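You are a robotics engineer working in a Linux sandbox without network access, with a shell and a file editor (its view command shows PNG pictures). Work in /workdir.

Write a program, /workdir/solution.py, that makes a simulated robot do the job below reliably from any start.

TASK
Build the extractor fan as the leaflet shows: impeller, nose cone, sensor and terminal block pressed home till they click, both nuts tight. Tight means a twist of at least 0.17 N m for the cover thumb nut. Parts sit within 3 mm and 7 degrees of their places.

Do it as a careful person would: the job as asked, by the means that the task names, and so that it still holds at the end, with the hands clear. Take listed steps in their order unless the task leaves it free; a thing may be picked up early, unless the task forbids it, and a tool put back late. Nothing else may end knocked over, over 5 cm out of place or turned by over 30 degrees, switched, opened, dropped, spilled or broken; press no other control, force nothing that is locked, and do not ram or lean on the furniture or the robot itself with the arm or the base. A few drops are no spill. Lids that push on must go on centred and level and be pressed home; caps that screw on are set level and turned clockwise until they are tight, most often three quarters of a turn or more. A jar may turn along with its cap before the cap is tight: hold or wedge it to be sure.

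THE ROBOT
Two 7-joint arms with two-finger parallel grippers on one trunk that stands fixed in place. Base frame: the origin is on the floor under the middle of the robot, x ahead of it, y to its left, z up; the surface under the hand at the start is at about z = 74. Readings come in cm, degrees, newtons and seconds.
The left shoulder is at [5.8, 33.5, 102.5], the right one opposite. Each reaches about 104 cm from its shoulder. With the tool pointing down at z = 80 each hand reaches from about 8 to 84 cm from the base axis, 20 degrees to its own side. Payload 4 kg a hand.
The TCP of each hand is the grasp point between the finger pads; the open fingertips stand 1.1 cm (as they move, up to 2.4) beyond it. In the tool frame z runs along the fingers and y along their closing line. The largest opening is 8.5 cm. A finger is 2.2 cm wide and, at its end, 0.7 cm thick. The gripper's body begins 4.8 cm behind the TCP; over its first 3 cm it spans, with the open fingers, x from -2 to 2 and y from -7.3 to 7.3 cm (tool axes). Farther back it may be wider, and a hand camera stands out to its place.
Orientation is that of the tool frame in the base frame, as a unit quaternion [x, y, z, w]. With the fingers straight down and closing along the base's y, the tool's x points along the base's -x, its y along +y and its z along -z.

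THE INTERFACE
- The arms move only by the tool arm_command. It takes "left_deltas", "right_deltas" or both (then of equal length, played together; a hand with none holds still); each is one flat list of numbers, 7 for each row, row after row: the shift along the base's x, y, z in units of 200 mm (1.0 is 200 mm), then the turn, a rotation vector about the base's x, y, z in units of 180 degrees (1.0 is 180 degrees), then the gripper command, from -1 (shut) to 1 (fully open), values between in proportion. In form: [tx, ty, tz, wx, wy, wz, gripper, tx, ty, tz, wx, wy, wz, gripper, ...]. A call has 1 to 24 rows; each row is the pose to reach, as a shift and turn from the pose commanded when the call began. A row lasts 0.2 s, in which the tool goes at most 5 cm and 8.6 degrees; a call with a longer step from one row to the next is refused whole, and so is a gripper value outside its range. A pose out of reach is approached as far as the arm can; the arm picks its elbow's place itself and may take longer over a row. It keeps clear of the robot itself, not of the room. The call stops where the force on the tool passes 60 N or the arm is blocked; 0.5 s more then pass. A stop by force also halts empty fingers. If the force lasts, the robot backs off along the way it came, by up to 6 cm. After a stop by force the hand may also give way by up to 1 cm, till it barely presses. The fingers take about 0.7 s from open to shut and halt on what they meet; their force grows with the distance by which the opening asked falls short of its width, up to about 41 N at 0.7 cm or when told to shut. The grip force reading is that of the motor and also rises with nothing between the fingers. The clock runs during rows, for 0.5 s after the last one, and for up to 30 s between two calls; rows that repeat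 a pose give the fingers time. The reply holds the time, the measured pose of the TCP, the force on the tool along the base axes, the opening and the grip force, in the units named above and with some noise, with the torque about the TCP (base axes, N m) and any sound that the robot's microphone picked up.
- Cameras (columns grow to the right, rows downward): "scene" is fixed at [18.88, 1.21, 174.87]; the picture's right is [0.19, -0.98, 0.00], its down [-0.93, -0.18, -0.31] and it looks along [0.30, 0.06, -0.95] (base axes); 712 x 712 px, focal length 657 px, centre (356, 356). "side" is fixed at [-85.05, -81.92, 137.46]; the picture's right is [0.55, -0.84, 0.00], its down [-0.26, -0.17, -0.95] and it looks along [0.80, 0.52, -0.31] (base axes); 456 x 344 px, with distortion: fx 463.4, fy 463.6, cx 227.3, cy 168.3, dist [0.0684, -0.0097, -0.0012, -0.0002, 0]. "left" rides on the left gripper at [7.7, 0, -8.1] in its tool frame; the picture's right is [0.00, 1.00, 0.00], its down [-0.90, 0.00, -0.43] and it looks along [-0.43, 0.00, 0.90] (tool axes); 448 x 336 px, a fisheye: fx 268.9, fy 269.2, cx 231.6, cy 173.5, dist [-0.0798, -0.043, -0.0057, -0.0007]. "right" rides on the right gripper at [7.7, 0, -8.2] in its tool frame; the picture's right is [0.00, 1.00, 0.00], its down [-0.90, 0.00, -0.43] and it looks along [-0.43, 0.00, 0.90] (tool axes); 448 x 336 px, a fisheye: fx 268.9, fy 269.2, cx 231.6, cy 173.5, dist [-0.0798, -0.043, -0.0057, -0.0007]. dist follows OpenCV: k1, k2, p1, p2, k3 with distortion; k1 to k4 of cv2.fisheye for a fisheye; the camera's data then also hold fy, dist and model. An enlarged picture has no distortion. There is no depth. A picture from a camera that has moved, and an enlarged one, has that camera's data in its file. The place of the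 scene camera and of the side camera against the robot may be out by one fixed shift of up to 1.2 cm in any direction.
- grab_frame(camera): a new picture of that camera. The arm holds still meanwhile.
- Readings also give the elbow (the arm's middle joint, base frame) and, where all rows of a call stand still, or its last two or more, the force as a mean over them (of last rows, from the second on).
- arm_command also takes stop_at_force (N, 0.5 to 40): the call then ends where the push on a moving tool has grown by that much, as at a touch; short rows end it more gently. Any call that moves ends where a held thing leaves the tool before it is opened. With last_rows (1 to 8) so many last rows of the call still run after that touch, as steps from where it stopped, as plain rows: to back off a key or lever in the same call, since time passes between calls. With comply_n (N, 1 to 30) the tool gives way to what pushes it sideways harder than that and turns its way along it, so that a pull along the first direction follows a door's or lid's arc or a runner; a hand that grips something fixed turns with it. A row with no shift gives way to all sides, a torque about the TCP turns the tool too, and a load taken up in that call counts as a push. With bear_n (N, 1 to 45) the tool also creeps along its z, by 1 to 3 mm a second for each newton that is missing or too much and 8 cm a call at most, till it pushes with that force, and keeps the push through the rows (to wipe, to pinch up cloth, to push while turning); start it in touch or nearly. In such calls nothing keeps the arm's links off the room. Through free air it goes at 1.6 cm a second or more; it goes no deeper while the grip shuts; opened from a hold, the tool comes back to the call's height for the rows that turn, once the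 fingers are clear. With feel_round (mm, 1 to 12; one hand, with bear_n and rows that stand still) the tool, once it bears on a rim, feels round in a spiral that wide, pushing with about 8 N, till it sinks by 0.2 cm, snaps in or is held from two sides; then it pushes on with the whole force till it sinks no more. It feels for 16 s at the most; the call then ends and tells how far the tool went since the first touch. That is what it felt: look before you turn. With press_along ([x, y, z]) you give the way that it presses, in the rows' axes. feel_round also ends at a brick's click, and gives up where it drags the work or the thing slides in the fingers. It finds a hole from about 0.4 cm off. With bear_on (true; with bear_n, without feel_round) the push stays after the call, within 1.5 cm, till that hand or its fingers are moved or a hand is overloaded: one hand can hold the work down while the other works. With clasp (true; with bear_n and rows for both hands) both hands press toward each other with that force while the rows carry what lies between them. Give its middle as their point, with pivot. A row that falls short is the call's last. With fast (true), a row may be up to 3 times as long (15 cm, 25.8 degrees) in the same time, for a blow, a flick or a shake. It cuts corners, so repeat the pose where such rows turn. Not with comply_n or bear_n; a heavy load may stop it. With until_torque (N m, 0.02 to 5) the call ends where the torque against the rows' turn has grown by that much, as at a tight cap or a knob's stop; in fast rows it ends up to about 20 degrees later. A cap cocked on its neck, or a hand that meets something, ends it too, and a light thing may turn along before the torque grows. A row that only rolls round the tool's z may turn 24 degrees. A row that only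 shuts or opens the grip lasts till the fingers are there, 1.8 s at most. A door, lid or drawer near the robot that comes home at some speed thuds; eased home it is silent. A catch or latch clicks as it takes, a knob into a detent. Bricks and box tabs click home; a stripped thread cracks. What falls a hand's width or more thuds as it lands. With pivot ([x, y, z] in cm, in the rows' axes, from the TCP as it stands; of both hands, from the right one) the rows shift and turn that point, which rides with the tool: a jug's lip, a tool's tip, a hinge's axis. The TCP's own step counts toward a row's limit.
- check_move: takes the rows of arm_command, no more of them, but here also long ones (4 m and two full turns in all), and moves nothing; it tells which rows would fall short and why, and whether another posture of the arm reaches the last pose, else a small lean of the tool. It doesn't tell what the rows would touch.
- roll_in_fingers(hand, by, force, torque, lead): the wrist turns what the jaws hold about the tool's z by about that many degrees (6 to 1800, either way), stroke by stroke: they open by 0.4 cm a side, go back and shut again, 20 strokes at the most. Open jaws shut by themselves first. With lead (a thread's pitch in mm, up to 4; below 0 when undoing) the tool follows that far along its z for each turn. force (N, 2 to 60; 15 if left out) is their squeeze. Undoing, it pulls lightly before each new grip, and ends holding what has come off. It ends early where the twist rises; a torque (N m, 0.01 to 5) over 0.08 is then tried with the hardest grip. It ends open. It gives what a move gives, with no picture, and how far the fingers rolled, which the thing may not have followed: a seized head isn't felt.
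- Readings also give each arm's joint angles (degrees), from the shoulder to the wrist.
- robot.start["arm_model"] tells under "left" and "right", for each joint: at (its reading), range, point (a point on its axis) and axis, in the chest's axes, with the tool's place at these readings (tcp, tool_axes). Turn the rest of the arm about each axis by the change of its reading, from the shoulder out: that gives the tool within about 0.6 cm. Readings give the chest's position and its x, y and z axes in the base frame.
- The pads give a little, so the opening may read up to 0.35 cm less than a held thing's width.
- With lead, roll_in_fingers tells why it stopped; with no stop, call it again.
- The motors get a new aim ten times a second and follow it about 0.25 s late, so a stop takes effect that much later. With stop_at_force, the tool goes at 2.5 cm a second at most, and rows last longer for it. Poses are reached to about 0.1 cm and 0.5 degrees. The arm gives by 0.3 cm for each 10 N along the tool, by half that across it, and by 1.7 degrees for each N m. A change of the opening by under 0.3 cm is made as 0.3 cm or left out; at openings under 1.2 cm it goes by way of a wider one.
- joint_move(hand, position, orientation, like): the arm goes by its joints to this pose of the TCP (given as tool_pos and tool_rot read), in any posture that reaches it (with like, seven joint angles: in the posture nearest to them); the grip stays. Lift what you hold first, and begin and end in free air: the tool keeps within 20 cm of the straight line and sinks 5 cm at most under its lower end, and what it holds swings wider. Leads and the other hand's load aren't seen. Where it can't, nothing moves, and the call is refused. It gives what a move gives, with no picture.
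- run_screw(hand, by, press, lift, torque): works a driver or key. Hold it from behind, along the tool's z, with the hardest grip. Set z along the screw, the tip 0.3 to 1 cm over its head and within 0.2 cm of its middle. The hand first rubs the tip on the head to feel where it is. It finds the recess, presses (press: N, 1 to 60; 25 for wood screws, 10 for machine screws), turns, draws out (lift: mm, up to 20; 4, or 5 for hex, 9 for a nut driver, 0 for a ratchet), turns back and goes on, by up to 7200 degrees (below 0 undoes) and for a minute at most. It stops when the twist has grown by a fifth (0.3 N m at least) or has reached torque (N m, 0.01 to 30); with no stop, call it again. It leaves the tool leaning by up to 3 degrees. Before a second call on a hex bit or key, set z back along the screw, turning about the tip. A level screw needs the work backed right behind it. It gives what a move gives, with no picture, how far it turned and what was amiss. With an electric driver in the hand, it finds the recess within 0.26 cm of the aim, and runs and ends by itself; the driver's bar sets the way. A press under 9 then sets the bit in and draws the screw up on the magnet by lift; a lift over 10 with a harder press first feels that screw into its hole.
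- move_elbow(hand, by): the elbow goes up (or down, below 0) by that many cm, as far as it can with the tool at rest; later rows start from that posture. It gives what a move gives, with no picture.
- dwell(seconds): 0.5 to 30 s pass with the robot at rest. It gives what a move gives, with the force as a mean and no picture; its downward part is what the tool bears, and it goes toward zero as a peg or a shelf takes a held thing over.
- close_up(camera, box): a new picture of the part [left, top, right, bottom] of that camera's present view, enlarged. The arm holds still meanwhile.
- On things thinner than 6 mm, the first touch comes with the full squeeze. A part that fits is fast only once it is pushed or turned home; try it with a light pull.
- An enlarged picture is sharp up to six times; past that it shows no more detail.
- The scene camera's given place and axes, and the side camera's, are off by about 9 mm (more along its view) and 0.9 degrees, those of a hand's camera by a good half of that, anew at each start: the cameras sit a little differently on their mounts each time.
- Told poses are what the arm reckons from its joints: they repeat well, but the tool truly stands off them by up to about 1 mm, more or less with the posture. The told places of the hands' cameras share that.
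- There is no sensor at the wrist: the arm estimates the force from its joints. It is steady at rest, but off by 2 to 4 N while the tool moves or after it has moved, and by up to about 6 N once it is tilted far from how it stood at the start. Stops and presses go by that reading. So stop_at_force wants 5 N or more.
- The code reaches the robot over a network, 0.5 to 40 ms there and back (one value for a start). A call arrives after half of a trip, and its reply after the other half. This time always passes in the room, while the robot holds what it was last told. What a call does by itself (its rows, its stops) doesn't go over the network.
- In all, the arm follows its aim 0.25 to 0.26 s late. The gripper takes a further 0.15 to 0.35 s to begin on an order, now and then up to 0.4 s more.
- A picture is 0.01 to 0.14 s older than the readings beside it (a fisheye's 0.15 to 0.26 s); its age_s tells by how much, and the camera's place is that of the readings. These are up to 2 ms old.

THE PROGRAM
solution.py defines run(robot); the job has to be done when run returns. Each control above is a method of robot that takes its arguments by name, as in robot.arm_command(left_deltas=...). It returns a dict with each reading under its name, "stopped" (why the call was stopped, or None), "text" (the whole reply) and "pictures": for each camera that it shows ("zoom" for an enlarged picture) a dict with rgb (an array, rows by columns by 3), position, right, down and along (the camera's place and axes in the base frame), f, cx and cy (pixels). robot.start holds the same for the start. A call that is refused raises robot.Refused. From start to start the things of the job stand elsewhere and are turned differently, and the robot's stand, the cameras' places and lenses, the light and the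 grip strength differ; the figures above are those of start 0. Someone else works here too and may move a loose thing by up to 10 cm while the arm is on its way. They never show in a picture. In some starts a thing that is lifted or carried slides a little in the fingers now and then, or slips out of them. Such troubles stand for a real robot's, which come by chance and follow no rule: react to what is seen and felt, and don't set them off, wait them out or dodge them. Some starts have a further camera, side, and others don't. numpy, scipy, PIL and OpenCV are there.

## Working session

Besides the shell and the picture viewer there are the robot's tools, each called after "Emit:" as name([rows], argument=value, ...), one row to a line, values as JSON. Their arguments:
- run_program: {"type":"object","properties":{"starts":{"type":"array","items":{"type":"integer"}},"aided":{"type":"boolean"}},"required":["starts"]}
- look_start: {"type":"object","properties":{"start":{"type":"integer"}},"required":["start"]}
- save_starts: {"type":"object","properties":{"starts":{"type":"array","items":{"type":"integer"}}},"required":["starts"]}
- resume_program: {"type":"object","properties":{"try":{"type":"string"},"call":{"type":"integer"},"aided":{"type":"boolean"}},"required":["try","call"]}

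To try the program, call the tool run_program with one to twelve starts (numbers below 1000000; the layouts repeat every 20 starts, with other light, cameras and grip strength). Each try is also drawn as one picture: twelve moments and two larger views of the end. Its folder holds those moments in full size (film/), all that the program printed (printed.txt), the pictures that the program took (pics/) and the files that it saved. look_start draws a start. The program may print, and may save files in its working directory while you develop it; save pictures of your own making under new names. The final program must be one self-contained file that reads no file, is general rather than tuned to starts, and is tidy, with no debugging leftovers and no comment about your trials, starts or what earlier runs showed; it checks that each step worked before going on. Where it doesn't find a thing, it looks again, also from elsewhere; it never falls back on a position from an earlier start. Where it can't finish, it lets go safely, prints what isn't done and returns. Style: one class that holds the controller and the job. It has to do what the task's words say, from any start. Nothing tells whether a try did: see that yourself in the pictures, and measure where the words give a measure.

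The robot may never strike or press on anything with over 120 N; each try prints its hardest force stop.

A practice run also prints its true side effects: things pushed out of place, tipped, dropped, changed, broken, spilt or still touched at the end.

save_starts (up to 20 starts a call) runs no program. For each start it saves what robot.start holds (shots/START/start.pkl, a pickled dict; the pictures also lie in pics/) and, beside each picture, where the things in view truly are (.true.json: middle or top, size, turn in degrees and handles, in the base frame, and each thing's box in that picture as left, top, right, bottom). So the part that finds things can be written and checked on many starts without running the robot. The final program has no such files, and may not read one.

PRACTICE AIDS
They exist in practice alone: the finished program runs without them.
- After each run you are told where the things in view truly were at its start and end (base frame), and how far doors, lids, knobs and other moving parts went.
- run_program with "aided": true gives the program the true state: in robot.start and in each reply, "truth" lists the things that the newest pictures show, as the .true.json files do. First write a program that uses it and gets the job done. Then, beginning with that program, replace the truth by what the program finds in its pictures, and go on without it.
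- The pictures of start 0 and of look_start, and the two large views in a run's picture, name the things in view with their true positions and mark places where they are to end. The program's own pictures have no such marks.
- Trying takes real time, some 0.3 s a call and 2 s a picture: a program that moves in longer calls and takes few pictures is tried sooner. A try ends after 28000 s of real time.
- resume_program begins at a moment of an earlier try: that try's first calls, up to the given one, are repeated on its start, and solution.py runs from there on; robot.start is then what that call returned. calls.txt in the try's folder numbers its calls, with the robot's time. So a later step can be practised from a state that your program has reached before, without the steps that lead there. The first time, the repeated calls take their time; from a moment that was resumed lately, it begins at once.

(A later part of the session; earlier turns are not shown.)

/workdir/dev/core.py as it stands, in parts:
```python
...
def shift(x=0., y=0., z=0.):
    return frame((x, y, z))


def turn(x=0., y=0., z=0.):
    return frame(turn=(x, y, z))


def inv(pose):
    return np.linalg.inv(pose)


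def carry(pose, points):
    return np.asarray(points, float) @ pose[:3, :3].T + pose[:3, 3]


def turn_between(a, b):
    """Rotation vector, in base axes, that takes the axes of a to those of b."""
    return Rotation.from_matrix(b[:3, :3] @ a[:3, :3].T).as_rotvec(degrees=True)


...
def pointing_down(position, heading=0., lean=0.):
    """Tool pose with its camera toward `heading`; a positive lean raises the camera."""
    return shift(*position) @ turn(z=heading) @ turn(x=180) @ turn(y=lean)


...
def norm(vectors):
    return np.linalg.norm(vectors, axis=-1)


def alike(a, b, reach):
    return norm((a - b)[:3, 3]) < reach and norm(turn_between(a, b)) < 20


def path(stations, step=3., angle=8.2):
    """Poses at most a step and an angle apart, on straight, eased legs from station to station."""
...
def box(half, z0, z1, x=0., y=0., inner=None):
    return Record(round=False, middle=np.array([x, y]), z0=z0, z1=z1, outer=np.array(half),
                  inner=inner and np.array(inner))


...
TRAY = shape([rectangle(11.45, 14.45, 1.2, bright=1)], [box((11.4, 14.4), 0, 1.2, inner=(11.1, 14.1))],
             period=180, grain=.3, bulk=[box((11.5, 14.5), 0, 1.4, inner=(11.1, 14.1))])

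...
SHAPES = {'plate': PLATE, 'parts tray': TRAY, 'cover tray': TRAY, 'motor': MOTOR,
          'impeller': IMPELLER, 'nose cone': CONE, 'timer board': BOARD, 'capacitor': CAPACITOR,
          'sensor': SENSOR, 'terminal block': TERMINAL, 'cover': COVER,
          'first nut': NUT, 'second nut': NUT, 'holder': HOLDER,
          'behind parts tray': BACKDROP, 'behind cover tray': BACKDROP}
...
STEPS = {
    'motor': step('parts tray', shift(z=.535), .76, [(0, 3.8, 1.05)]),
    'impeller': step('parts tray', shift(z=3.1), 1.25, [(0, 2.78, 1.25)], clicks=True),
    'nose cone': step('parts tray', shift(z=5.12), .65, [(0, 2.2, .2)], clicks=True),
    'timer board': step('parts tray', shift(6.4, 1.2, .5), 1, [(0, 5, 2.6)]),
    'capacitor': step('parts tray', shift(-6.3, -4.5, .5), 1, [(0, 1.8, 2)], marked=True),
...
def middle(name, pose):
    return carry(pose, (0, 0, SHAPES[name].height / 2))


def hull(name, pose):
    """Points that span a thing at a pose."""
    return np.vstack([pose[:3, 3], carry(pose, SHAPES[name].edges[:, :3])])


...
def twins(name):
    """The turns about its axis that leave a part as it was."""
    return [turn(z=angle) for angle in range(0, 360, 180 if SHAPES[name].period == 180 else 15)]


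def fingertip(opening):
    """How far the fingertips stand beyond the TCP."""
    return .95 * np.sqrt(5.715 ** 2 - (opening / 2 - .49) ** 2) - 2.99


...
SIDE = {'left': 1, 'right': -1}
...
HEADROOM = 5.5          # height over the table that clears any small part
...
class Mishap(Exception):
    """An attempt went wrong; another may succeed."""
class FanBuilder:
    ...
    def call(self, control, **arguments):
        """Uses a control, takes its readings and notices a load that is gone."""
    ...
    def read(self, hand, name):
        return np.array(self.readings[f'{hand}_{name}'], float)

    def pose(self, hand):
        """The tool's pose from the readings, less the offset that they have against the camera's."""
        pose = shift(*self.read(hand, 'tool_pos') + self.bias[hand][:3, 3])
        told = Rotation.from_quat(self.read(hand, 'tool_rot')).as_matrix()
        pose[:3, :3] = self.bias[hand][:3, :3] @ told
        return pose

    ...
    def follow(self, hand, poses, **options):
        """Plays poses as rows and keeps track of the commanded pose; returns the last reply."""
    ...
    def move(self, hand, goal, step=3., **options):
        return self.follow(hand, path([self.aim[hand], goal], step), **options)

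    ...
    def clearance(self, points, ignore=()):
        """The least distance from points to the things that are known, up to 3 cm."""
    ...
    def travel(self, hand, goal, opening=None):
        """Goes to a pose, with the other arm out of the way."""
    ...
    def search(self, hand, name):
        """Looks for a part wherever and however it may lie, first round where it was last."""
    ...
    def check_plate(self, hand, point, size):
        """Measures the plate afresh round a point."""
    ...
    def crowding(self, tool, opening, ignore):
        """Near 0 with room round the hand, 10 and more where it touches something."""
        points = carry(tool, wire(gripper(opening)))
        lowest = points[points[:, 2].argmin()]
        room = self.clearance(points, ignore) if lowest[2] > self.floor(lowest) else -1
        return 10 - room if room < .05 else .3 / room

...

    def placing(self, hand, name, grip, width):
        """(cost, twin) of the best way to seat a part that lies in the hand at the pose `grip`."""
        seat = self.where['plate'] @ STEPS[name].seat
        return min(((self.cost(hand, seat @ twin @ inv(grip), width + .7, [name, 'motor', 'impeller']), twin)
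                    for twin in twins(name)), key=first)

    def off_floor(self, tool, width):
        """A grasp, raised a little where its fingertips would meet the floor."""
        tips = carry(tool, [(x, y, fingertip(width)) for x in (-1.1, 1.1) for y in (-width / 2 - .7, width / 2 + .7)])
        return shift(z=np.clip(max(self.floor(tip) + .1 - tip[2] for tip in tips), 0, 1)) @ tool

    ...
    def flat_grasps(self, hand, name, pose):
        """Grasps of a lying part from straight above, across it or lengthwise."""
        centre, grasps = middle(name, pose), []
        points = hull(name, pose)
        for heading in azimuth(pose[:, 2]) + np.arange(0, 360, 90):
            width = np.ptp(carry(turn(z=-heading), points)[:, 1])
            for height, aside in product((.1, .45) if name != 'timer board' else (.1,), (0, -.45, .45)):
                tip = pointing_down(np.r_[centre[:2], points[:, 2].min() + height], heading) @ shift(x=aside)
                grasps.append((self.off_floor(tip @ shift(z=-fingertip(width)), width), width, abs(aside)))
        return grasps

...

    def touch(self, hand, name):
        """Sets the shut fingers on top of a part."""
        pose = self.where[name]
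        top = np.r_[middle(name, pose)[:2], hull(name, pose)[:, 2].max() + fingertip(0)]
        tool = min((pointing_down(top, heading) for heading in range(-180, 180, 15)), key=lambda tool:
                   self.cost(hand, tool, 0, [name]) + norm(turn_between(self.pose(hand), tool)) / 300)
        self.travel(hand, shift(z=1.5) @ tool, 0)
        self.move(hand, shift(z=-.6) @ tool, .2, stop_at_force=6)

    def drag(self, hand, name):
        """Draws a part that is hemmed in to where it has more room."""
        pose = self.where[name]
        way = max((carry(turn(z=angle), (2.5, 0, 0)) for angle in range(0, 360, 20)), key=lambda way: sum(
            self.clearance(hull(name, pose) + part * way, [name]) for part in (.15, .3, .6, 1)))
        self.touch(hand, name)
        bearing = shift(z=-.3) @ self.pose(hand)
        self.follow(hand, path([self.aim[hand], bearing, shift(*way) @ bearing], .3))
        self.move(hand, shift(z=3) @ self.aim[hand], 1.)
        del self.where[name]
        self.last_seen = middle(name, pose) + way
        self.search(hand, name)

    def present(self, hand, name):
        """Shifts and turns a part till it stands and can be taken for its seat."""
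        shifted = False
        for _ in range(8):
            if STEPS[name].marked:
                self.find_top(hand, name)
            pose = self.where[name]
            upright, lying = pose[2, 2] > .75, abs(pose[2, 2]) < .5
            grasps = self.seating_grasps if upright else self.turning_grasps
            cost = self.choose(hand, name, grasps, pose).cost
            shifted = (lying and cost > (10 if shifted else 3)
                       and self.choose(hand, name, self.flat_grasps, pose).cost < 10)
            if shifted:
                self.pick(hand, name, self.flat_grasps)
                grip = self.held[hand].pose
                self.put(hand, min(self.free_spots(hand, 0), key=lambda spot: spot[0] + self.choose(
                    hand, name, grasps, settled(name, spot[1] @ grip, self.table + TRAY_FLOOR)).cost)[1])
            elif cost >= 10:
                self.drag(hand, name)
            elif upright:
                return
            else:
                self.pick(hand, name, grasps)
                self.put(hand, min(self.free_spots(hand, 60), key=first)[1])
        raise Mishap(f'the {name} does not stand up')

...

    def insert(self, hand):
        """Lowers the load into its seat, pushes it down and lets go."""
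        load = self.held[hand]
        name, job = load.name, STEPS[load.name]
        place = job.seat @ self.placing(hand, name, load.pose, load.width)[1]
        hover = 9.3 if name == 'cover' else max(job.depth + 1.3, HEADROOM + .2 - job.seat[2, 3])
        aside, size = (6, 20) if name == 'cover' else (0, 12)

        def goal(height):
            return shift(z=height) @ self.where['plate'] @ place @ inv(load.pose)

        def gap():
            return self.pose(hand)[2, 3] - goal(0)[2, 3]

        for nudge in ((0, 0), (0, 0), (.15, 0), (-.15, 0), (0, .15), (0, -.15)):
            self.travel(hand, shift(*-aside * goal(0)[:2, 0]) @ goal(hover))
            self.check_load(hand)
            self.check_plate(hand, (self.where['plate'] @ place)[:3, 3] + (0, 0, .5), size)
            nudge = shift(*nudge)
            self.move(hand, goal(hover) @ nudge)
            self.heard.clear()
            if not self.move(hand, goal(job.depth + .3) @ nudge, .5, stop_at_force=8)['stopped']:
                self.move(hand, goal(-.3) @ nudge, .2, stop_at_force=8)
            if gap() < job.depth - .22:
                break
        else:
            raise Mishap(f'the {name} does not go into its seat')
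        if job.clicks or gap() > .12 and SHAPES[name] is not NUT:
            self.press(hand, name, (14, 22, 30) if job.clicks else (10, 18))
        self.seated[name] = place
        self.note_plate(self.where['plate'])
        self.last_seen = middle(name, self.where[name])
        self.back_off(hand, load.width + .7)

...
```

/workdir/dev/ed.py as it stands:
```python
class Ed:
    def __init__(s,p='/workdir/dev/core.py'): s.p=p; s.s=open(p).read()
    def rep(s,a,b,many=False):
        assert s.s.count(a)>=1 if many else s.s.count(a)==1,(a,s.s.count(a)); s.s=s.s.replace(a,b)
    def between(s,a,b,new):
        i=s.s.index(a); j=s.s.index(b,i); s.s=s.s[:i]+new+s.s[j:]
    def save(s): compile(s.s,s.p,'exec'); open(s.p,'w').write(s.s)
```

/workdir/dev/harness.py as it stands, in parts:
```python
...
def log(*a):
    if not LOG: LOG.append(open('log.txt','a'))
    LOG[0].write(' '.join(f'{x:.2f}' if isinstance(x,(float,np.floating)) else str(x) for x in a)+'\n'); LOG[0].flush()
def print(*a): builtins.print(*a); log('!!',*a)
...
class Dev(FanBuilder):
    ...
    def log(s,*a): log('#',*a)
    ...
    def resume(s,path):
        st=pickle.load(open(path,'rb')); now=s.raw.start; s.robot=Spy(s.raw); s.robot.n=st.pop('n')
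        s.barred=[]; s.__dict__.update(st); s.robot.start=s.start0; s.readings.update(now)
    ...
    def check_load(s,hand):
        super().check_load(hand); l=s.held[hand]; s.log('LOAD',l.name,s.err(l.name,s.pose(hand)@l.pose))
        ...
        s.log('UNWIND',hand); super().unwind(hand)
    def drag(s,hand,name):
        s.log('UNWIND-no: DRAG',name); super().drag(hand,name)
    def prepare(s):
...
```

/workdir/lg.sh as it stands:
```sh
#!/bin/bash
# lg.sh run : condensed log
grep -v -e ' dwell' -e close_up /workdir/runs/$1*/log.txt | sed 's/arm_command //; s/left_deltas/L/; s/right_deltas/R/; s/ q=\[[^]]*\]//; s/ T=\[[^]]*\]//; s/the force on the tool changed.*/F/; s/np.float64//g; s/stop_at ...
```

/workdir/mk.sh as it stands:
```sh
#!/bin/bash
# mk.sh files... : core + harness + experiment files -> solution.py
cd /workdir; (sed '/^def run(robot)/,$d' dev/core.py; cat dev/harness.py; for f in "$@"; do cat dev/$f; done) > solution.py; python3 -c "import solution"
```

View /tmp/m.png

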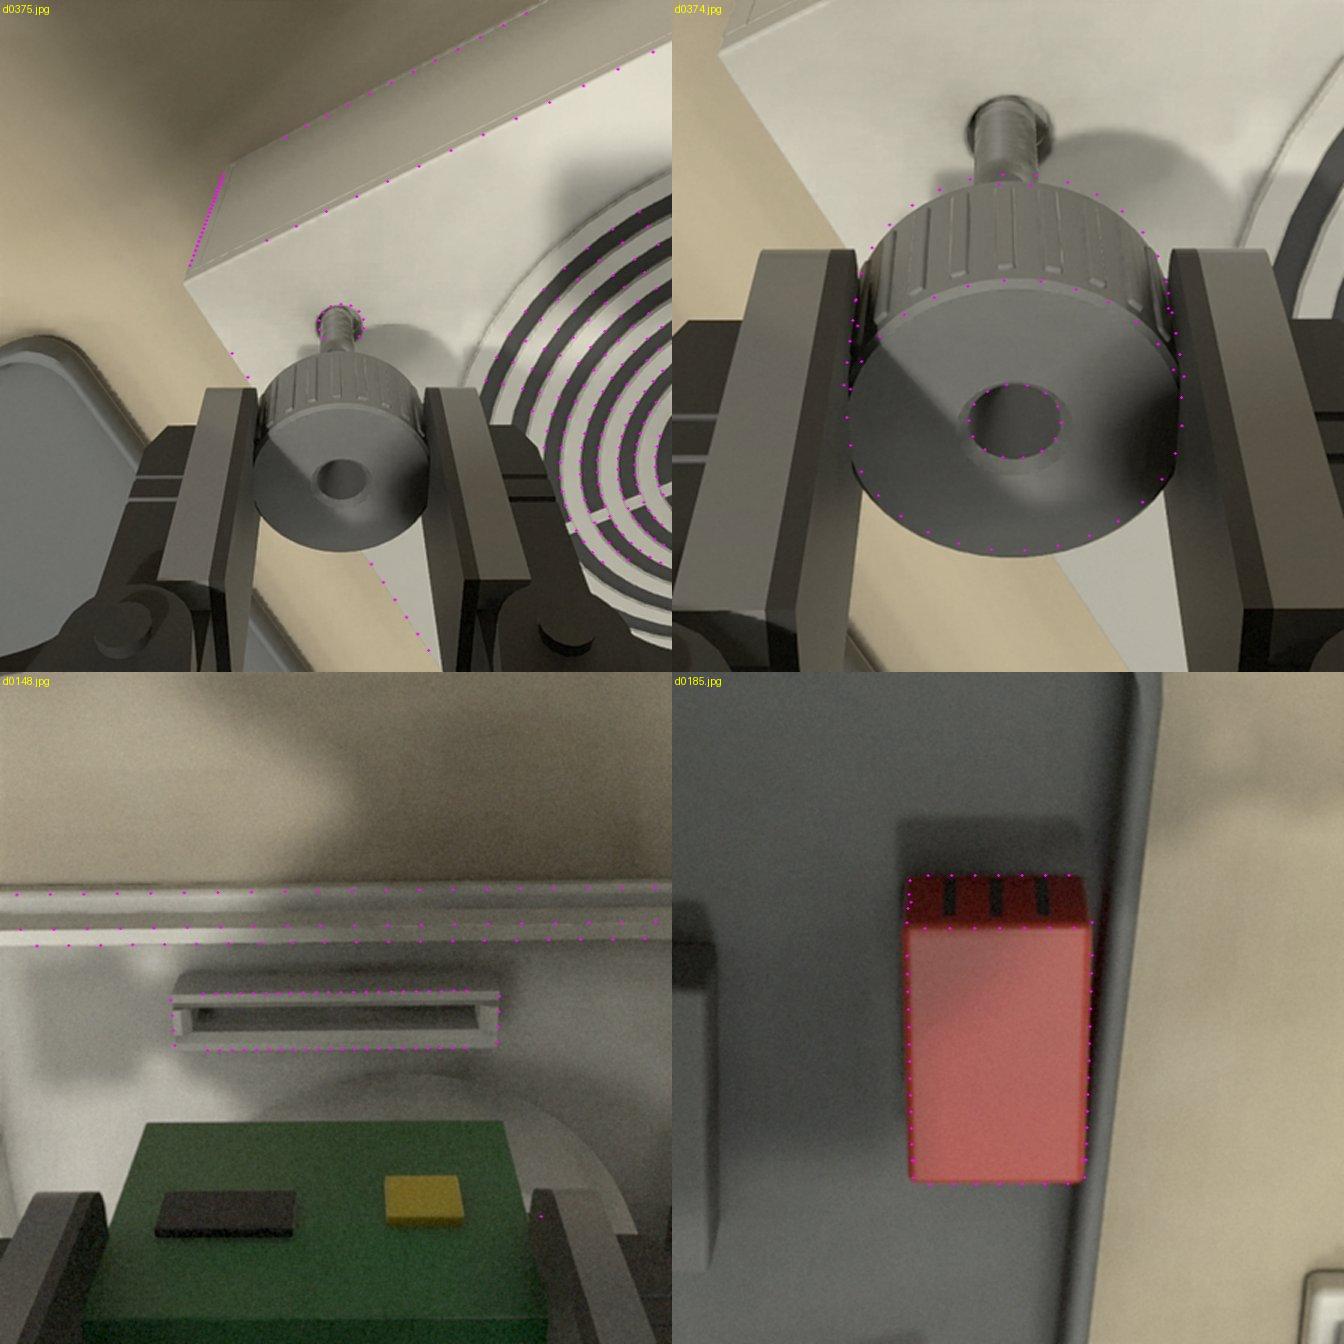

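```bash
cd /workdir; cat > dev/xf.py <<'E'
def feel_test(robot,path,offs,bear=10):
    s=Dev(robot); s.resume(path); s.keep=False
    hand=[h for h in SIDE if s.held[h]][0]
    load=s.held[hand]; name,job=load.name,STEPS[load.name]
    place = job.seat @ s.placing(hand, name, load.pose, load.width)[1]
    hover = max(job.depth + 1.3, HEADROOM + .2 - job.seat[2, 3])
    goal=lambda height: shift(z=height) @ s.where['plate'] @ place @ inv(load.pose)
    gap=lambda: s.pose(hand)[2, 3] - goal(0)[2, 3]
    for off in offs:
        s.travel(hand,goal(hover)); s.check_load(hand); s.check_plate(hand,(s.where['plate'] @ place)[:3, 3] + (0, 0, .5), 12)
        n=shift(*off); s.move(hand,n@goal(hover)); s.move(hand,n@goal(job.depth+.3),.5,stop_at_force=8); s.move(hand,n@goal(-.3),.2,stop_at_force=8)
        g0=gap(); t=s.readings['time']
        r=s.call('arm_command',**{hand+'_deltas':[0,0,0,0,0,0,-1]*2},bear_n=bear,feel_round=4,press_along=[0,0,-1])
        print(name,off,'gap %.2f -> %.2f'%(g0,gap()),'xy',(s.pose(hand)-goal(0))[:2,3],'F',s.read(hand,'ft_force'),'dt %.1f'%(s.readings['time']-t),'stopped',r['stopped'],[l for l in r['text'].split('\n') if not l.startswith(('left','right','time','chest','truth','head'))],[k for k in r if not k.startswith(('left','right'))])
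        s.aim[hand]=s.pose(hand); a=s.aim[hand]; s.call('arm_command',**{hand+'_deltas':[0,0,3/20,0,0,0,-1]*2}); print('   up 3 ->',(s.pose(hand)-a)[:3,3],turn_between(a,s.pose(hand))); s.aim[hand]=s.pose(hand)
E
cat > dev/r1.py <<'E'
def run(robot): feel_test(robot,'/workdir/runs/028_start11/mark_370.pkl',[(0,0),(.15,0),(0,.2),(-.3,0),(0,-.35),(-.1,-.12)])
E
./mk.sh xf.py r1.py
```

```text
(no output)
```

Emit:
resume_program(try="028_start11", call=370, aided=true)

```text
start 11: the program crashed; ended at 625 s after 14 calls; force stops 0; side effects: fan nut0 is still touched; picture: runs/029_start11/film.png
truly, at the start (base frame, cm): fan back plate middle [49.9, -0.1, 78.1], turned -100.0 degrees; fan motor middle [45.3, 23.3, 76.3], turned -79.0 degrees; timer board middle [62.0, 26.6, 76.5], turned -79.0 degrees; capacitor middle [51.6, 23.4, 76.3], turned 64.0 degrees; fan cover middle [55.6, -28.5, 78.6], turned -102.0 degrees; impeller middle [43.4, 35.9, 75.7], turned 151.0 degrees; nose cone middle [52.1, 28.8, 75.1], turned -75.0 degrees; humidity sensor middle [55.1, 32.8, 75.0], turned -135.0 degrees; terminal block middle [63.2, 33.7, 75.0], turned 130.0 degrees; cover thumb nut middle [43.4, -21.3, 75.5], turned -102.0 degrees; cover thumb nut middle [43.3, -31.0, 75.5], turned -135.0 degrees; fan cover tray middle [52.2, -27.8, 74.6], turned -102.0 degrees; fan parts tray middle [53.5, 31.0, 74.7], turned -79.0 degrees
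truly, at the end (base frame, cm): fan back plate middle [47.7, -0.8, 78.1], turned -102.0 degrees; fan motor middle [47.7, -0.9, 76.4], turned -68.0 degrees; timer board middle [47.6, -7.4, 76.6], turned -102.0 degrees; capacitor middle [44.7, 6.2, 76.4], turned 28.0 degrees; fan cover middle [47.7, -0.8, 78.7], turned -103.0 degrees; impeller middle [47.7, -0.9, 78.5], turned 166.0 degrees; nose cone middle [47.7, -0.9, 80.0], turned 135.0 degrees; humidity sensor middle [49.6, 5.3, 76.2], turned 77.0 degrees; terminal block middle [41.5, 0.5, 76.0], turned 77.0 degrees; cover thumb nut middle [42.5, -5.1, 84.6], turned 38.0 degrees; cover thumb nut middle [43.3, -31.0, 75.5], turned -135.0 degrees; fan cover tray middle [52.2, -27.8, 74.6], turned -102.0 degrees; fan parts tray middle [53.5, 31.0, 74.7], turned -79.0 degrees
first nut (0, 0) gap 0.86 -> 0.54 xy [-0.68 -0.66] F [ 5.3 -0.4 11.1] dt 12.1 stopped None ['the right tool went since the first touch: [-0.69, -0.66, -0.33]'] ['stopped', 'text', 'time', 'the right tool went since the first touch', 'chest position', 'chest axes', 'head pan, tilt', 'truth', 'pictures']
   up 3 -> [-0.41  0.08  2.65] [-0.02  0.62  0.15]
Traceback (most recent call last):
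  File "solution.py", line 1535, in run
    def run(robot): feel_test(robot,'/workdir/runs/028_start11/mark_370.pkl',[(0,0),(.15,0),(0,.2),(-.3,0),(0,-.35),(-.1,-.12)])
                    ~~~~~~~~~^^^^^^^^^^^^^^^^^^^^^^^^^^^^^^^^^^^^^^^^^^^^^^^^^^^^^^^^^^^^^^^^^^^^^^^^^^^^^^^^^^^^^^^^^^^^^^^^^^^
  File "solution.py", line 1529, in feel_test
    s.travel(hand,goal(hover)); s.check_load(hand); s.check_plate(hand,(s.where['plate'] @ place)[:3, 3] + (0, 0, .5), 12)
                                                    ~~~~~~~~~~~~~^^^^^^^^^^^^^^^^^^^^^^^^^^^^^^^^^^^^^^^^^^^^^^^^^^^^^^^^^
  File "solution.py", line 995, in check_plate
    raise Mishap('the back plate is not where it was')
<run_path>.Mishap: the back plate is not where it was
```

```bash
cd /workdir; cat > dev/xf.py <<'E'
def feel_test(robot,path,offs,radius=.15):
    s=Dev(robot); s.resume(path); s.keep=False
    hand=[h for h in SIDE if s.held[h]][0]
    load=s.held[hand]; name,job=load.name,STEPS[load.name]
    place = job.seat @ s.placing(hand, name, load.pose, load.width)[1]
    hover = max(job.depth + 1.3, HEADROOM + .2 - job.seat[2, 3])
    goal=lambda height: shift(z=height) @ s.where['plate'] @ place @ inv(load.pose)
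    gap=lambda: s.pose(hand)[2, 3] - goal(0)[2, 3]
    for off in offs:
        p0=s.where['plate']
        s.travel(hand,goal(hover)); s.check_load(hand); s.check_plate(hand,(s.where['plate'] @ place)[:3, 3] + (0, 0, .5), 12)
        n=shift(*off); s.move(hand,n@goal(hover)); s.move(hand,n@goal(job.depth+.3),.5,stop_at_force=8); s.move(hand,n@goal(-.3),.2,stop_at_force=8)
        g0=gap(); t=s.readings['time']; a=s.aim[hand]; e0=(s.pose(hand)-goal(0))[:2,3]
        if g0>job.depth-.35:
            s.follow(hand,[shift(*carry(turn(z=45*k),(radius*min(1,k/3,(20-k)/2),0,-.3-.02*k)))@a for k in range(1,21)])
        print(name,off,'plate moved',(s.where['plate']-p0)[:2,3],'gap %.2f -> %.2f'%(g0,gap()),'xy',e0,(s.pose(hand)-goal(0))[:2,3],'F',s.read(hand,'ft_force'),'dt %.1f'%(s.readings['time']-t))
        s.move(hand,shift(z=1.5)@s.aim[hand],.3)
E
cat > dev/r1.py <<'E'
def run(robot): feel_test(robot,'/workdir/runs/028_start11/mark_370.pkl',[(0,0),(0,0),(.1,0),(0,.1),(.15,.1),(-.3,0),(0,-.3),(-.1,-.12),(0,0)])
E
./mk.sh xf.py r1.py
```

```text
(no output)
```

Emit:
resume_program(try="028_start11", call=370, aided=true)

```text
start 11: the program crashed; ended at 690 s after 67 calls; force stops 0; side effects: fan nut0 is still touched; picture: runs/030_start11/film.png
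truly, at the start (base frame, cm): fan back plate middle [49.9, -0.1, 78.1], turned -100.0 degrees; fan motor middle [45.3, 23.3, 76.3], turned -79.0 degrees; timer board middle [62.0, 26.6, 76.5], turned -79.0 degrees; capacitor middle [51.6, 23.4, 76.3], turned 64.0 degrees; fan cover middle [55.6, -28.5, 78.6], turned -102.0 degrees; impeller middle [43.4, 35.9, 75.7], turned 151.0 degrees; nose cone middle [52.1, 28.8, 75.1], turned -75.0 degrees; humidity sensor middle [55.1, 32.8, 75.0], turned -135.0 degrees; terminal block middle [63.2, 33.7, 75.0], turned 130.0 degrees; cover thumb nut middle [43.4, -21.3, 75.5], turned -102.0 degrees; cover thumb nut middle [43.3, -31.0, 75.5], turned -135.0 degrees; fan cover tray middle [52.2, -27.8, 74.6], turned -102.0 degrees; fan parts tray middle [53.5, 31.0, 74.7], turned -79.0 degrees
truly, at the end (base frame, cm): fan back plate middle [49.2, -0.2, 78.1], turned -101.0 degrees; fan cover middle [49.2, -0.1, 78.7], turned -101.0 degrees; cover thumb nut middle [42.4, -5.2, 84.8], turned 37.0 degrees; cover thumb nut middle [43.3, -31.0, 75.5], turned -135.0 degrees; fan cover tray middle [52.2, -27.8, 74.6], turned -102.0 degrees; fan parts tray middle [53.5, 31.0, 74.7], turned -79.0 degrees
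first nut (0, 0) plate moved [ 0.1  -0.03] gap 0.55 -> 0.55 xy [-0.06 -0.01] [-0.06 -0.01] F [-0.4  0.6  0.2] dt 0.0
first nut (0, 0) plate moved [0.06 0.01] gap 0.81 -> 0.59 xy [-0.01 -0.02] [-0.05  0.01] F [ 0.7 -0.2 12.7] dt 4.6
first nut (0.1, 0) plate moved [-0.04 -0.05] gap 0.92 -> 0.57 xy [0.1  0.04] [-0.   -0.05] F [-2.8 -2.5  8.6] dt 4.6
first nut (0, 0.1) plate moved [ 0.13 -0.01] gap 0.95 -> 0.57 xy [-0.05  0.07] [-0.04  0.11] F [ 0.  -1.8  8.4] dt 4.6
first nut (0.15, 0.1) plate moved [-0.02  0.  ] gap 1.01 -> 1.01 xy [0.17 0.14] [0.18 0.17] F [-1.1 -1.8 14.6] dt 4.5
first nut (-0.3, 0) plate moved [0.01 0.01] gap 0.87 -> 0.57 xy [-0.24 -0.02] [-0.27  0.01] F [-1.9 -2.3  8.2] dt 4.5
first nut (0, -0.3) plate moved [-0.23 -0.08] gap 0.87 -> 0.56 xy [-0.09 -0.17] [-0.05 -0.24] F [-2.   0.8  9.5] dt 4.5
Traceback (most recent call last):
  File "solution.py", line 1537, in run
    def run(robot): feel_test(robot,'/workdir/runs/028_start11/mark_370.pkl',[(0,0),(0,0),(.1,0),(0,.1),(.15,.1),(-.3,0),(0,-.3),(-.1,-.12),(0,0)])
                    ~~~~~~~~~^^^^^^^^^^^^^^^^^^^^^^^^^^^^^^^^^^^^^^^^^^^^^^^^^^^^^^^^^^^^^^^^^^^^^^^^^^^^^^^^^^^^^^^^^^^^^^^^^^^^^^^^^^^^^^^^^^^^^^
  File "solution.py", line 1530, in feel_test
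    s.travel(hand,goal(hover)); s.check_load(hand); s.check_plate(hand,(s.where['plate'] @ place)[:3, 3] + (0, 0, .5), 12)
                                                    ~~~~~~~~~~~~~^^^^^^^^^^^^^^^^^^^^^^^^^^^^^^^^^^^^^^^^^^^^^^^^^^^^^^^^^
  File "solution.py", line 995, in check_plate
    raise Mishap('the back plate is not where it was')
<run_path>.Mishap: the back plate is not where it was
```

```bash
cd /workdir; awk '/MARK install cover/,/MARK install first/' runs/028_start8/log.txt | grep -v -e dwell -e close_up | sed 's/ F=.*g=[0-9.]*//' | cut -c1-200
```

```text
# MARK install cover 340 t 575.20 cpu 87.33
# choose present right cover seating_grasps 0.54 open 4.80 hd 2 lean 0 strain 0.00
# choose pick right cover seating_grasps 0.54 open 4.80 hd 2 lean 0 strain 0.00
341 arm_command {'left_deltas': 22} t=580.5 pos=[38.17, 42.02, 105.91] q=[-132.4, -18.3, -94.0, 98.6, -18.5, 80.3, 41.6]
# UNWIND left
342 arm_command {'left_deltas': 1} t=581.2 pos=[38.17, 42.0, 105.9] q=[-132.3, -18.3, -94.0, 98.7, -18.5, 80.3, 41.5]
343 joint_move {'hand': 'left', 'position': [38.031936390266175, 41.98191950754497, 106.01856633745416], 'like': [-78.4, 16.3, -78.5, 98.6, 16.3, 78.5, -2.9], 'orientation': [0.9999998146018244, -0.00
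344 arm_command {'right_deltas': 13} t=587.5 pos=[48.63, -21.93, 86.55] q=[-17.4, 40.4, -50.2, 101.8, 36.9, 55.7, -46.2]
# scan[measure] cover [0.67] | err[ 0.07  0.04 -0.01] yaw=-88.0 tilt=0 foot=74.4
# fit[measure] cover 0.95 [ 0. -0.  0.] [-0.  0.  0.] | err[ 0.07  0.03 -0.  ] yaw=-88.0 tilt=0 foot=74.4
347 arm_command {'right_deltas': 1} t=590.2 pos=[48.59, -21.97, 86.57] q=[-17.6, 40.3, -50.2, 101.9, 36.9, 55.6, -46.1]
348 arm_command {'right_deltas': 8, 'stop_at_force': 10} t=592.3 pos=[48.63, -21.97, 83.7] q=[-15.9, 42.6, -47.4, 103.6, 39.3, 51.7, -48.0]
349 arm_command {'right_deltas': 1} t=594.1 pos=[48.62, -21.98, 83.7] q=[-15.9, 42.6, -47.4, 103.6, 39.3, 51.7, -47.9]
# fit[pick] cover 0.94 [-0.04 -0.01  0.01] [-0.   0.1  0. ] | err[0.04 0.07 0.01] yaw=-88.0 tilt=0 foot=74.4
352 arm_command {'right_deltas': 3} t=596.4 pos=[48.63, -22.02, 85.79] q=[-16.9, 40.7, -48.9, 102.4, 37.1, 54.4, -46.2]
# MARK insert 353 t 597.40 cpu 88.69
354 arm_command {'right_deltas': 16} t=601.4 pos=[48.0, -12.47, 92.23] q=[-11.6, 46.8, -68.7, 91.7, 45.1, 73.4, 6.5]
355 arm_command {'right_deltas': 16} t=605.3 pos=[46.97, 1.31, 93.04] q=[6.7, 61.3, -82.5, 75.8, 60.0, 90.4, 91.5]
# fit[check_load] cover 0.94 [ 0.01 -0.   -0.01] [-0.  -0.1 -0.1] | err[ 0.1   0.   -0.04] yaw=82.0 tilt=0 foot=83.7
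# LOAD cover | err[ 0.1   0.   -0.04] yaw=82.0 tilt=0 foot=83.7
# fit[check_plate] plate 0.68 [0.14 0.07 0.01] [0. 0. 0.] | err[0.04 0.05 0.06] yaw=-98.0 tilt=0 foot=74.0
359 arm_command {'right_deltas': 3} t=607.7 pos=[41.13, 2.21, 93.11] q=[7.8, 59.2, -84.3, 84.3, 58.5, 88.0, 82.4]
360 arm_command {'right_deltas': 20, 'stop_at_force': 8} t=612.2 pos=[41.22, 2.21, 85.54] q=[7.9, 64.7, -79.7, 89.9, 64.0, 80.7, 79.0]
361 arm_command {'right_deltas': 14, 'stop_at_force': 8} t=615.8 pos=[41.26, 2.21, 83.83] q=[8.1, 65.8, -78.2, 90.9, 65.2, 78.8, 78.4] || stopped in row 14 (right hand): the force on the tool changed 
362 arm_command {'right_deltas': 1} t=617.4 pos=[41.26, 2.21, 83.83] q=[8.1, 65.8, -78.2, 90.9, 65.2, 78.8, 78.4]
363 arm_command {'right_deltas': 3} t=618.5 pos=[41.2, 2.17, 86.84] q=[7.9, 63.2, -79.7, 89.2, 62.4, 81.2, 79.9]
# fit[standing_proud] cover 0.95 [0.03 0.02 0.05] [-0.3  0.3 -0. ] | err[ 0.07 -0.03  0.01] yaw=82.0 tilt=0 foot=74.5
# fit[standing_proud] cover 0.95 [ 0.03  0.02 -0.55] [-0.3  0.3 -0. ] | err[ 0.07 -0.03  0.01] yaw=82.0 tilt=0 foot=74.5
# MARK install first nut 366 t 620.80 cpu 89.27
```

```bash
cd /workdir; cp dev/core.py dev/core_v4.py; cat > /tmp/e.py <<'E'
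import sys; sys.path.insert(0,'/workdir/dev')
from ed import Ed
e=Ed()
e.between('    def placing(self','    def off_floor','''    def placing(self, hand, name, grip, width, per_degree=0.):
        """(cost, twin) of the best way to seat a part that lies in the hand at the pose `grip`."""
        options = []
        for twin in twins(name):
            tool = self.where['plate'] @ STEPS[name].seat @ twin @ inv(grip)
            cost = self.cost(hand, tool, width + .7, [name, 'motor', 'impeller'])
            options.append((cost + per_degree * norm(turn_between(self.pose(hand), tool)), twin))
        return min(options, key=first)

''')
e.rep('''        place = job.seat @ self.placing(hand, name, load.pose, load.width)[1]
''','''        per_degree = .01 if SHAPES[name].period == 180 else .001
        place = job.seat @ self.placing(hand, name, load.pose, load.width, per_degree)[1]
''')
e.rep("(0, -.45, .45)):","(0, -.45, .45, -.8, .8)):")
e.rep("width, abs(aside)))","width, 2 * aside ** 2))")
e.between('    def touch(self','    def present(self','''    def touch(self, hand, name):
        """Sets the shut fingers on top of a part."""
        pose = self.where[name]
        top = np.r_[middle(name, pose)[:2], hull(name, pose)[:, 2].max() + fingertip(0)]
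        tool = min((pointing_down(top, heading) for heading in range(-180, 180, 15)), key=lambda tool:
                   self.cost(hand, tool, 0, [name]) + norm(turn_between(self.pose(hand), tool)) / 300)
        self.travel(hand, shift(z=1.5) @ tool, 0)
        self.move(hand, shift(z=-.6) @ tool, .2, stop_at_force=6)

    def shove(self, hand, name):
        """Pushes a part that is hemmed in to where it has more room, with the shut fingers."""
        points, centre, options = hull(name, self.where[name]), middle(name, self.where[name]), []
        low, top = points[:, 2].min(), points[:, 2].max()
        for heading, height in product(range(0, 360, 15), np.arange(low + .2, top - .12, .25)):
            way = carry(turn(z=heading), (1, 0, 0))
            room = [self.clearance(points + length * way, [name]) for length in (0, .3, .6, 1, 1.5, 2)]
            if min(room) > min(room[0], 0) - .05:
                behind = centre + (((points - centre) @ way).min() - 1.35) * way
                for tool in (pointing_down(np.r_[behind[:2], height + fingertip(0)], heading + k) for k in (0, 180)):
                    end = shift(*2.25 * way) @ tool
                    cost = max(self.cost(hand, tool, 0), self.crowding(end, 0, [name]))
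                    cost += 2 * sum(alike(tool, tried, .7) for tried in self.tried)
                    if cost < 10:
                        options.append((cost + (height - low) / 2 - 2 * room[-1], tool, end))
        if not options:
            raise Mishap(f'no way to get at the {name}')
        _, tool, end = min(options, key=first)
        self.tried.append(tool)
        self.travel(hand, shift(z=top + 1 - low) @ tool, 0)
        if not self.move(hand, tool, .3, stop_at_force=6)['stopped']:
            self.move(hand, end, .3, stop_at_force=8)
        self.move(hand, shift(z=3) @ self.aim[hand], 1.)
        del self.where[name]
        self.last_seen = centre + (end - tool)[:3, 3]
        self.search(hand, name)

''')
e.rep("self.drag(hand, name)","self.shove(hand, name)")
e.rep('''    def insert(self, hand):''','''    def wiggle(self, hand):
        """Circles a little under a growing push, so that the load slides off the lip of its seat and into it."""
        poses = [turn(z=45 * k)[:3, 0] * .05 * min(3, k, 20 - k) - (0, 0, .3 + .02 * k) for k in range(1, 21)]
        poses = [shift(*offset) @ self.aim[hand] for offset in poses]
        if not self.follow(hand, poses)['stopped']:
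            self.aim[hand] = poses[-1]
        self.move(hand, self.pose(hand), .5)

    def insert(self, hand):''')
e.rep("((0, 0), (0, 0), (.15, 0), (-.15, 0), (0, .15), (0, -.15))","((0, 0), (0, 0), (.2, 0), (-.2, 0), (0, .2), (0, -.2))")
e.rep('''                self.move(hand, goal(-.3) @ nudge, .2, stop_at_force=8)
''','''                self.move(hand, goal(-.3) @ nudge, .2, stop_at_force=8)
                if gap() > min(job.depth - .3, .7):
                    self.wiggle(hand)
                    self.move(hand, shift(z=-.3 - gap()) @ self.aim[hand], .2, stop_at_force=8)
''')
e.rep("bulk=[box((11.5, 14.5), 0, 1.4, inner=(11.1, 14.1))]","bulk=[box((11.5, 14.5), 0, 1.25, inner=(11.1, 14.1))]")
e.save()
e=Ed('/workdir/dev/harness.py')
e.rep("""    def drag(s,hand,name):
        s.log('UNWIND-no: DRAG',name); super().drag(hand,name)""","""    def shove(s,hand,name):
        s.log('UNWIND-no: SHOVE',name); super().shove(hand,name)
    def wiggle(s,hand):
        z=s.pose(hand)[2,3]; super().wiggle(hand); s.log('UNWIND-no: WIGGLE',s.held[hand].name,'sank',z-s.pose(hand)[2,3])""")
e.save()
E
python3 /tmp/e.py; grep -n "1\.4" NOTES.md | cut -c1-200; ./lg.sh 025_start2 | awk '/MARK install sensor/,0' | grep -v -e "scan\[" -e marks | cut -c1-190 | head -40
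```

```text
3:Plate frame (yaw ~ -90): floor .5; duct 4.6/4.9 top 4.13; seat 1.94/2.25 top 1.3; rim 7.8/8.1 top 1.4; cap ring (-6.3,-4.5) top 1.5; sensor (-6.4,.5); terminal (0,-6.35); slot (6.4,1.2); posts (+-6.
# MARK install sensor 221 t 396.30 cpu 109.95
222 {L: 12} t=399.8 pos=[53.55, 11.99, 82.43] F=[1.2, 0.7, 1.4] w=8.48 g=0.1
# fit[find_top] sensor 0.66 [-0.02 -0.08 -0.  ] [-0.   0.  -3.2] | err[ 0.05 -0.26  0.06] yaw=-156.0 tilt=90 foot=74.4
225 {L: 23} t=406.6 pos=[61.79, 8.15, 82.4] F=[1.4, -0.4, 1.6] w=8.48 g=0.1
# fit[find_top] sensor 1.00 [-0.11  0.22 -0.  ] [ 0.  -0.   0.2] | err[-0.04  0.04  0.05] yaw=-156.0 tilt=90 foot=74.4
# choose present left sensor turning_grasps 22.13 open 3.36 hd 4 lean -30 strain 0.96
# choose present left sensor flat_grasps 0.91 open 3.36 hd 4 lean 0 strain 0.00
# choose pick left sensor flat_grasps 0.91 open 3.36 hd 4 lean 0 strain 0.00
228 {L: 5} t=409.9 pos=[58.45, 8.14, 79.54] F=[1.5, -1.0, 1.9] w=3.36 g=0.0
# fit[inspect] sensor 0.91 [ 0.02  0.04 -0.  ] [ 0.  -0.   0.1] | err[-0.02  0.07  0.05] yaw=-156.0 tilt=90 foot=74.4
231 {L: 1} t=411.9 pos=[58.44, 8.11, 79.57] F=[1.4, -1.0, 1.9] w=3.36 g=0.2
232 {L: 6, sf: 10} t=413.7 pos=[58.35, 8.14, 77.3] F=[2.0, 0.3, 1.3] w=3.36 g=0.0
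233 {L: 1} t=419.2 pos=[58.38, 8.11, 77.35] F=[4.2, 0.8, 1.6] w=2.29 g=39.9
!! Trouble: the fingers missed the sensor.
234 {L: 1} t=420.3 pos=[58.37, 8.11, 77.34] F=[2.8, 0.7, 1.6] w=3.28 g=0.1
235 {L: 4} t=421.6 pos=[58.37, 8.1, 81.37] F=[1.9, 0.2, -0.8] w=3.28 g=0.1
236 {L: 16} t=425.5 pos=[40.87, -5.22, 107.31] F=[2.3, 0.3, 0.6] w=8.53 g=0.0
# fit[find_plate] plate 0.75 [-0.04 -0.03 -0.  ] [-0. -0. -1.] | err[-0.04  0.02  0.13] yaw=-86.0 tilt=0 foot=74.0
239 {L: 12} t=438.4 pos=[43.87, 21.74, 107.34] F=[2.6, -0.3, 0.1] w=8.53 g=0.0
# fit[find_tray] parts tray 0.77 [0.21 0.21 0.  ] [-0.  -0.   1.6] | err[-0.03  0.23 -0.02] yaw=-86.0 tilt=0 foot=74.0
# fit[take_stock] terminal block 0.99 [-0.04  0.06  0.  ] [-0.   0.   0.4] | err[-0.07  0.09  0.06] yaw=24.0 tilt=90 foot=74.4
# fit[take_stock] sensor 0.89 [ 0.04  0.03 -0.  ] [ 0.   0.  -0.7] | err[0.01 0.16 0.06] yaw=-66.0 tilt=90 foot=74.4
# MARK install sensor 242 t 447.30 cpu 127.94
243 {L: 8} t=449.5 pos=[52.87, 7.87, 107.23] F=[1.0, 0.3, -3.0] w=8.53 g=0.1
246 {L: 12} t=459.1 pos=[61.42, 9.31, 82.44] F=[1.0, 0.0, 0.0] w=8.53 g=0.0
249 {L: 15} t=464.1 pos=[59.41, 5.15, 82.36] F=[1.9, 1.1, -1.4] w=8.53 g=0.0
# EXAMINE sensor [58.47  8.32 75.06] True [(0.9, 0.01), (0.9, -0.01), (0.84, 0.03), (0.84, -0.03), (0.83, 0.02), (0.83, 0.02), (0.83, -0.02), (0.83, -0.02)] rest [(0.82, 0.0)] | err[-0.03  0
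252 {L: 17} t=472.8 pos=[55.03, 8.04, 82.43] F=[2.1, -0.2, -0.3] w=8.53 g=0.1
# fit[find_top] sensor 1.00 [0.   0.06 0.  ] [-0.  -0.   0.4] | err[-0.02  0.14  0.09] yaw=-66.0 tilt=90 foot=74.4
255 {L: 15} t=478.1 pos=[57.23, 8.15, 82.45] F=[1.7, -0.1, -0.7] w=8.53 g=0.0
256 {L: 14} t=481.4 pos=[61.65, 8.53, 82.41] F=[1.9, -2.1, 0.3] w=8.53 g=0.0
# fit[find_top] sensor 0.97 [-0.01 -0.03 -0.  ] [-0.  -0.  -0.2] | err[-0.04  0.04  0.08] yaw=-66.0 tilt=90 foot=74.4
# choose present left sensor turning_grasps 22.48 open 3.36 hd 5 lean -31 strain 1.00
# choose present left sensor flat_grasps 1.31 open 3.39 hd 4 lean 0 strain 0.00
# choose pick left sensor flat_grasps 1.31 open 3.39 hd 4 lean 0 strain 0.00
259 {L: 5} t=484.9 pos=[58.4, 8.31, 79.56] F=[2.8, -0.4, 1.1] w=3.4 g=0.0
# fit[inspect] sensor 0.89 [ 0.03  0.03 -0.  ] [ 0.  -0.   0.3] | err[-0.01  0.07  0.08] yaw=-66.0 tilt=90 foot=74.4
262 {L: 1} t=486.9 pos=[58.41, 8.31, 79.59] F=[2.4, -0.1, 1.2] w=3.4 g=0.1
263 {L: 6, sf: 10} t=488.6 pos=[58.41, 8.28, 77.37] F=[1.1, 0.8, 0.7] w=3.4 g=0.0
264 {L: 1} t=494.2 pos=[58.4, 8.26, 77.38] F=[1.4, 0.6, 1.3] w=2.29 g=39.4
```

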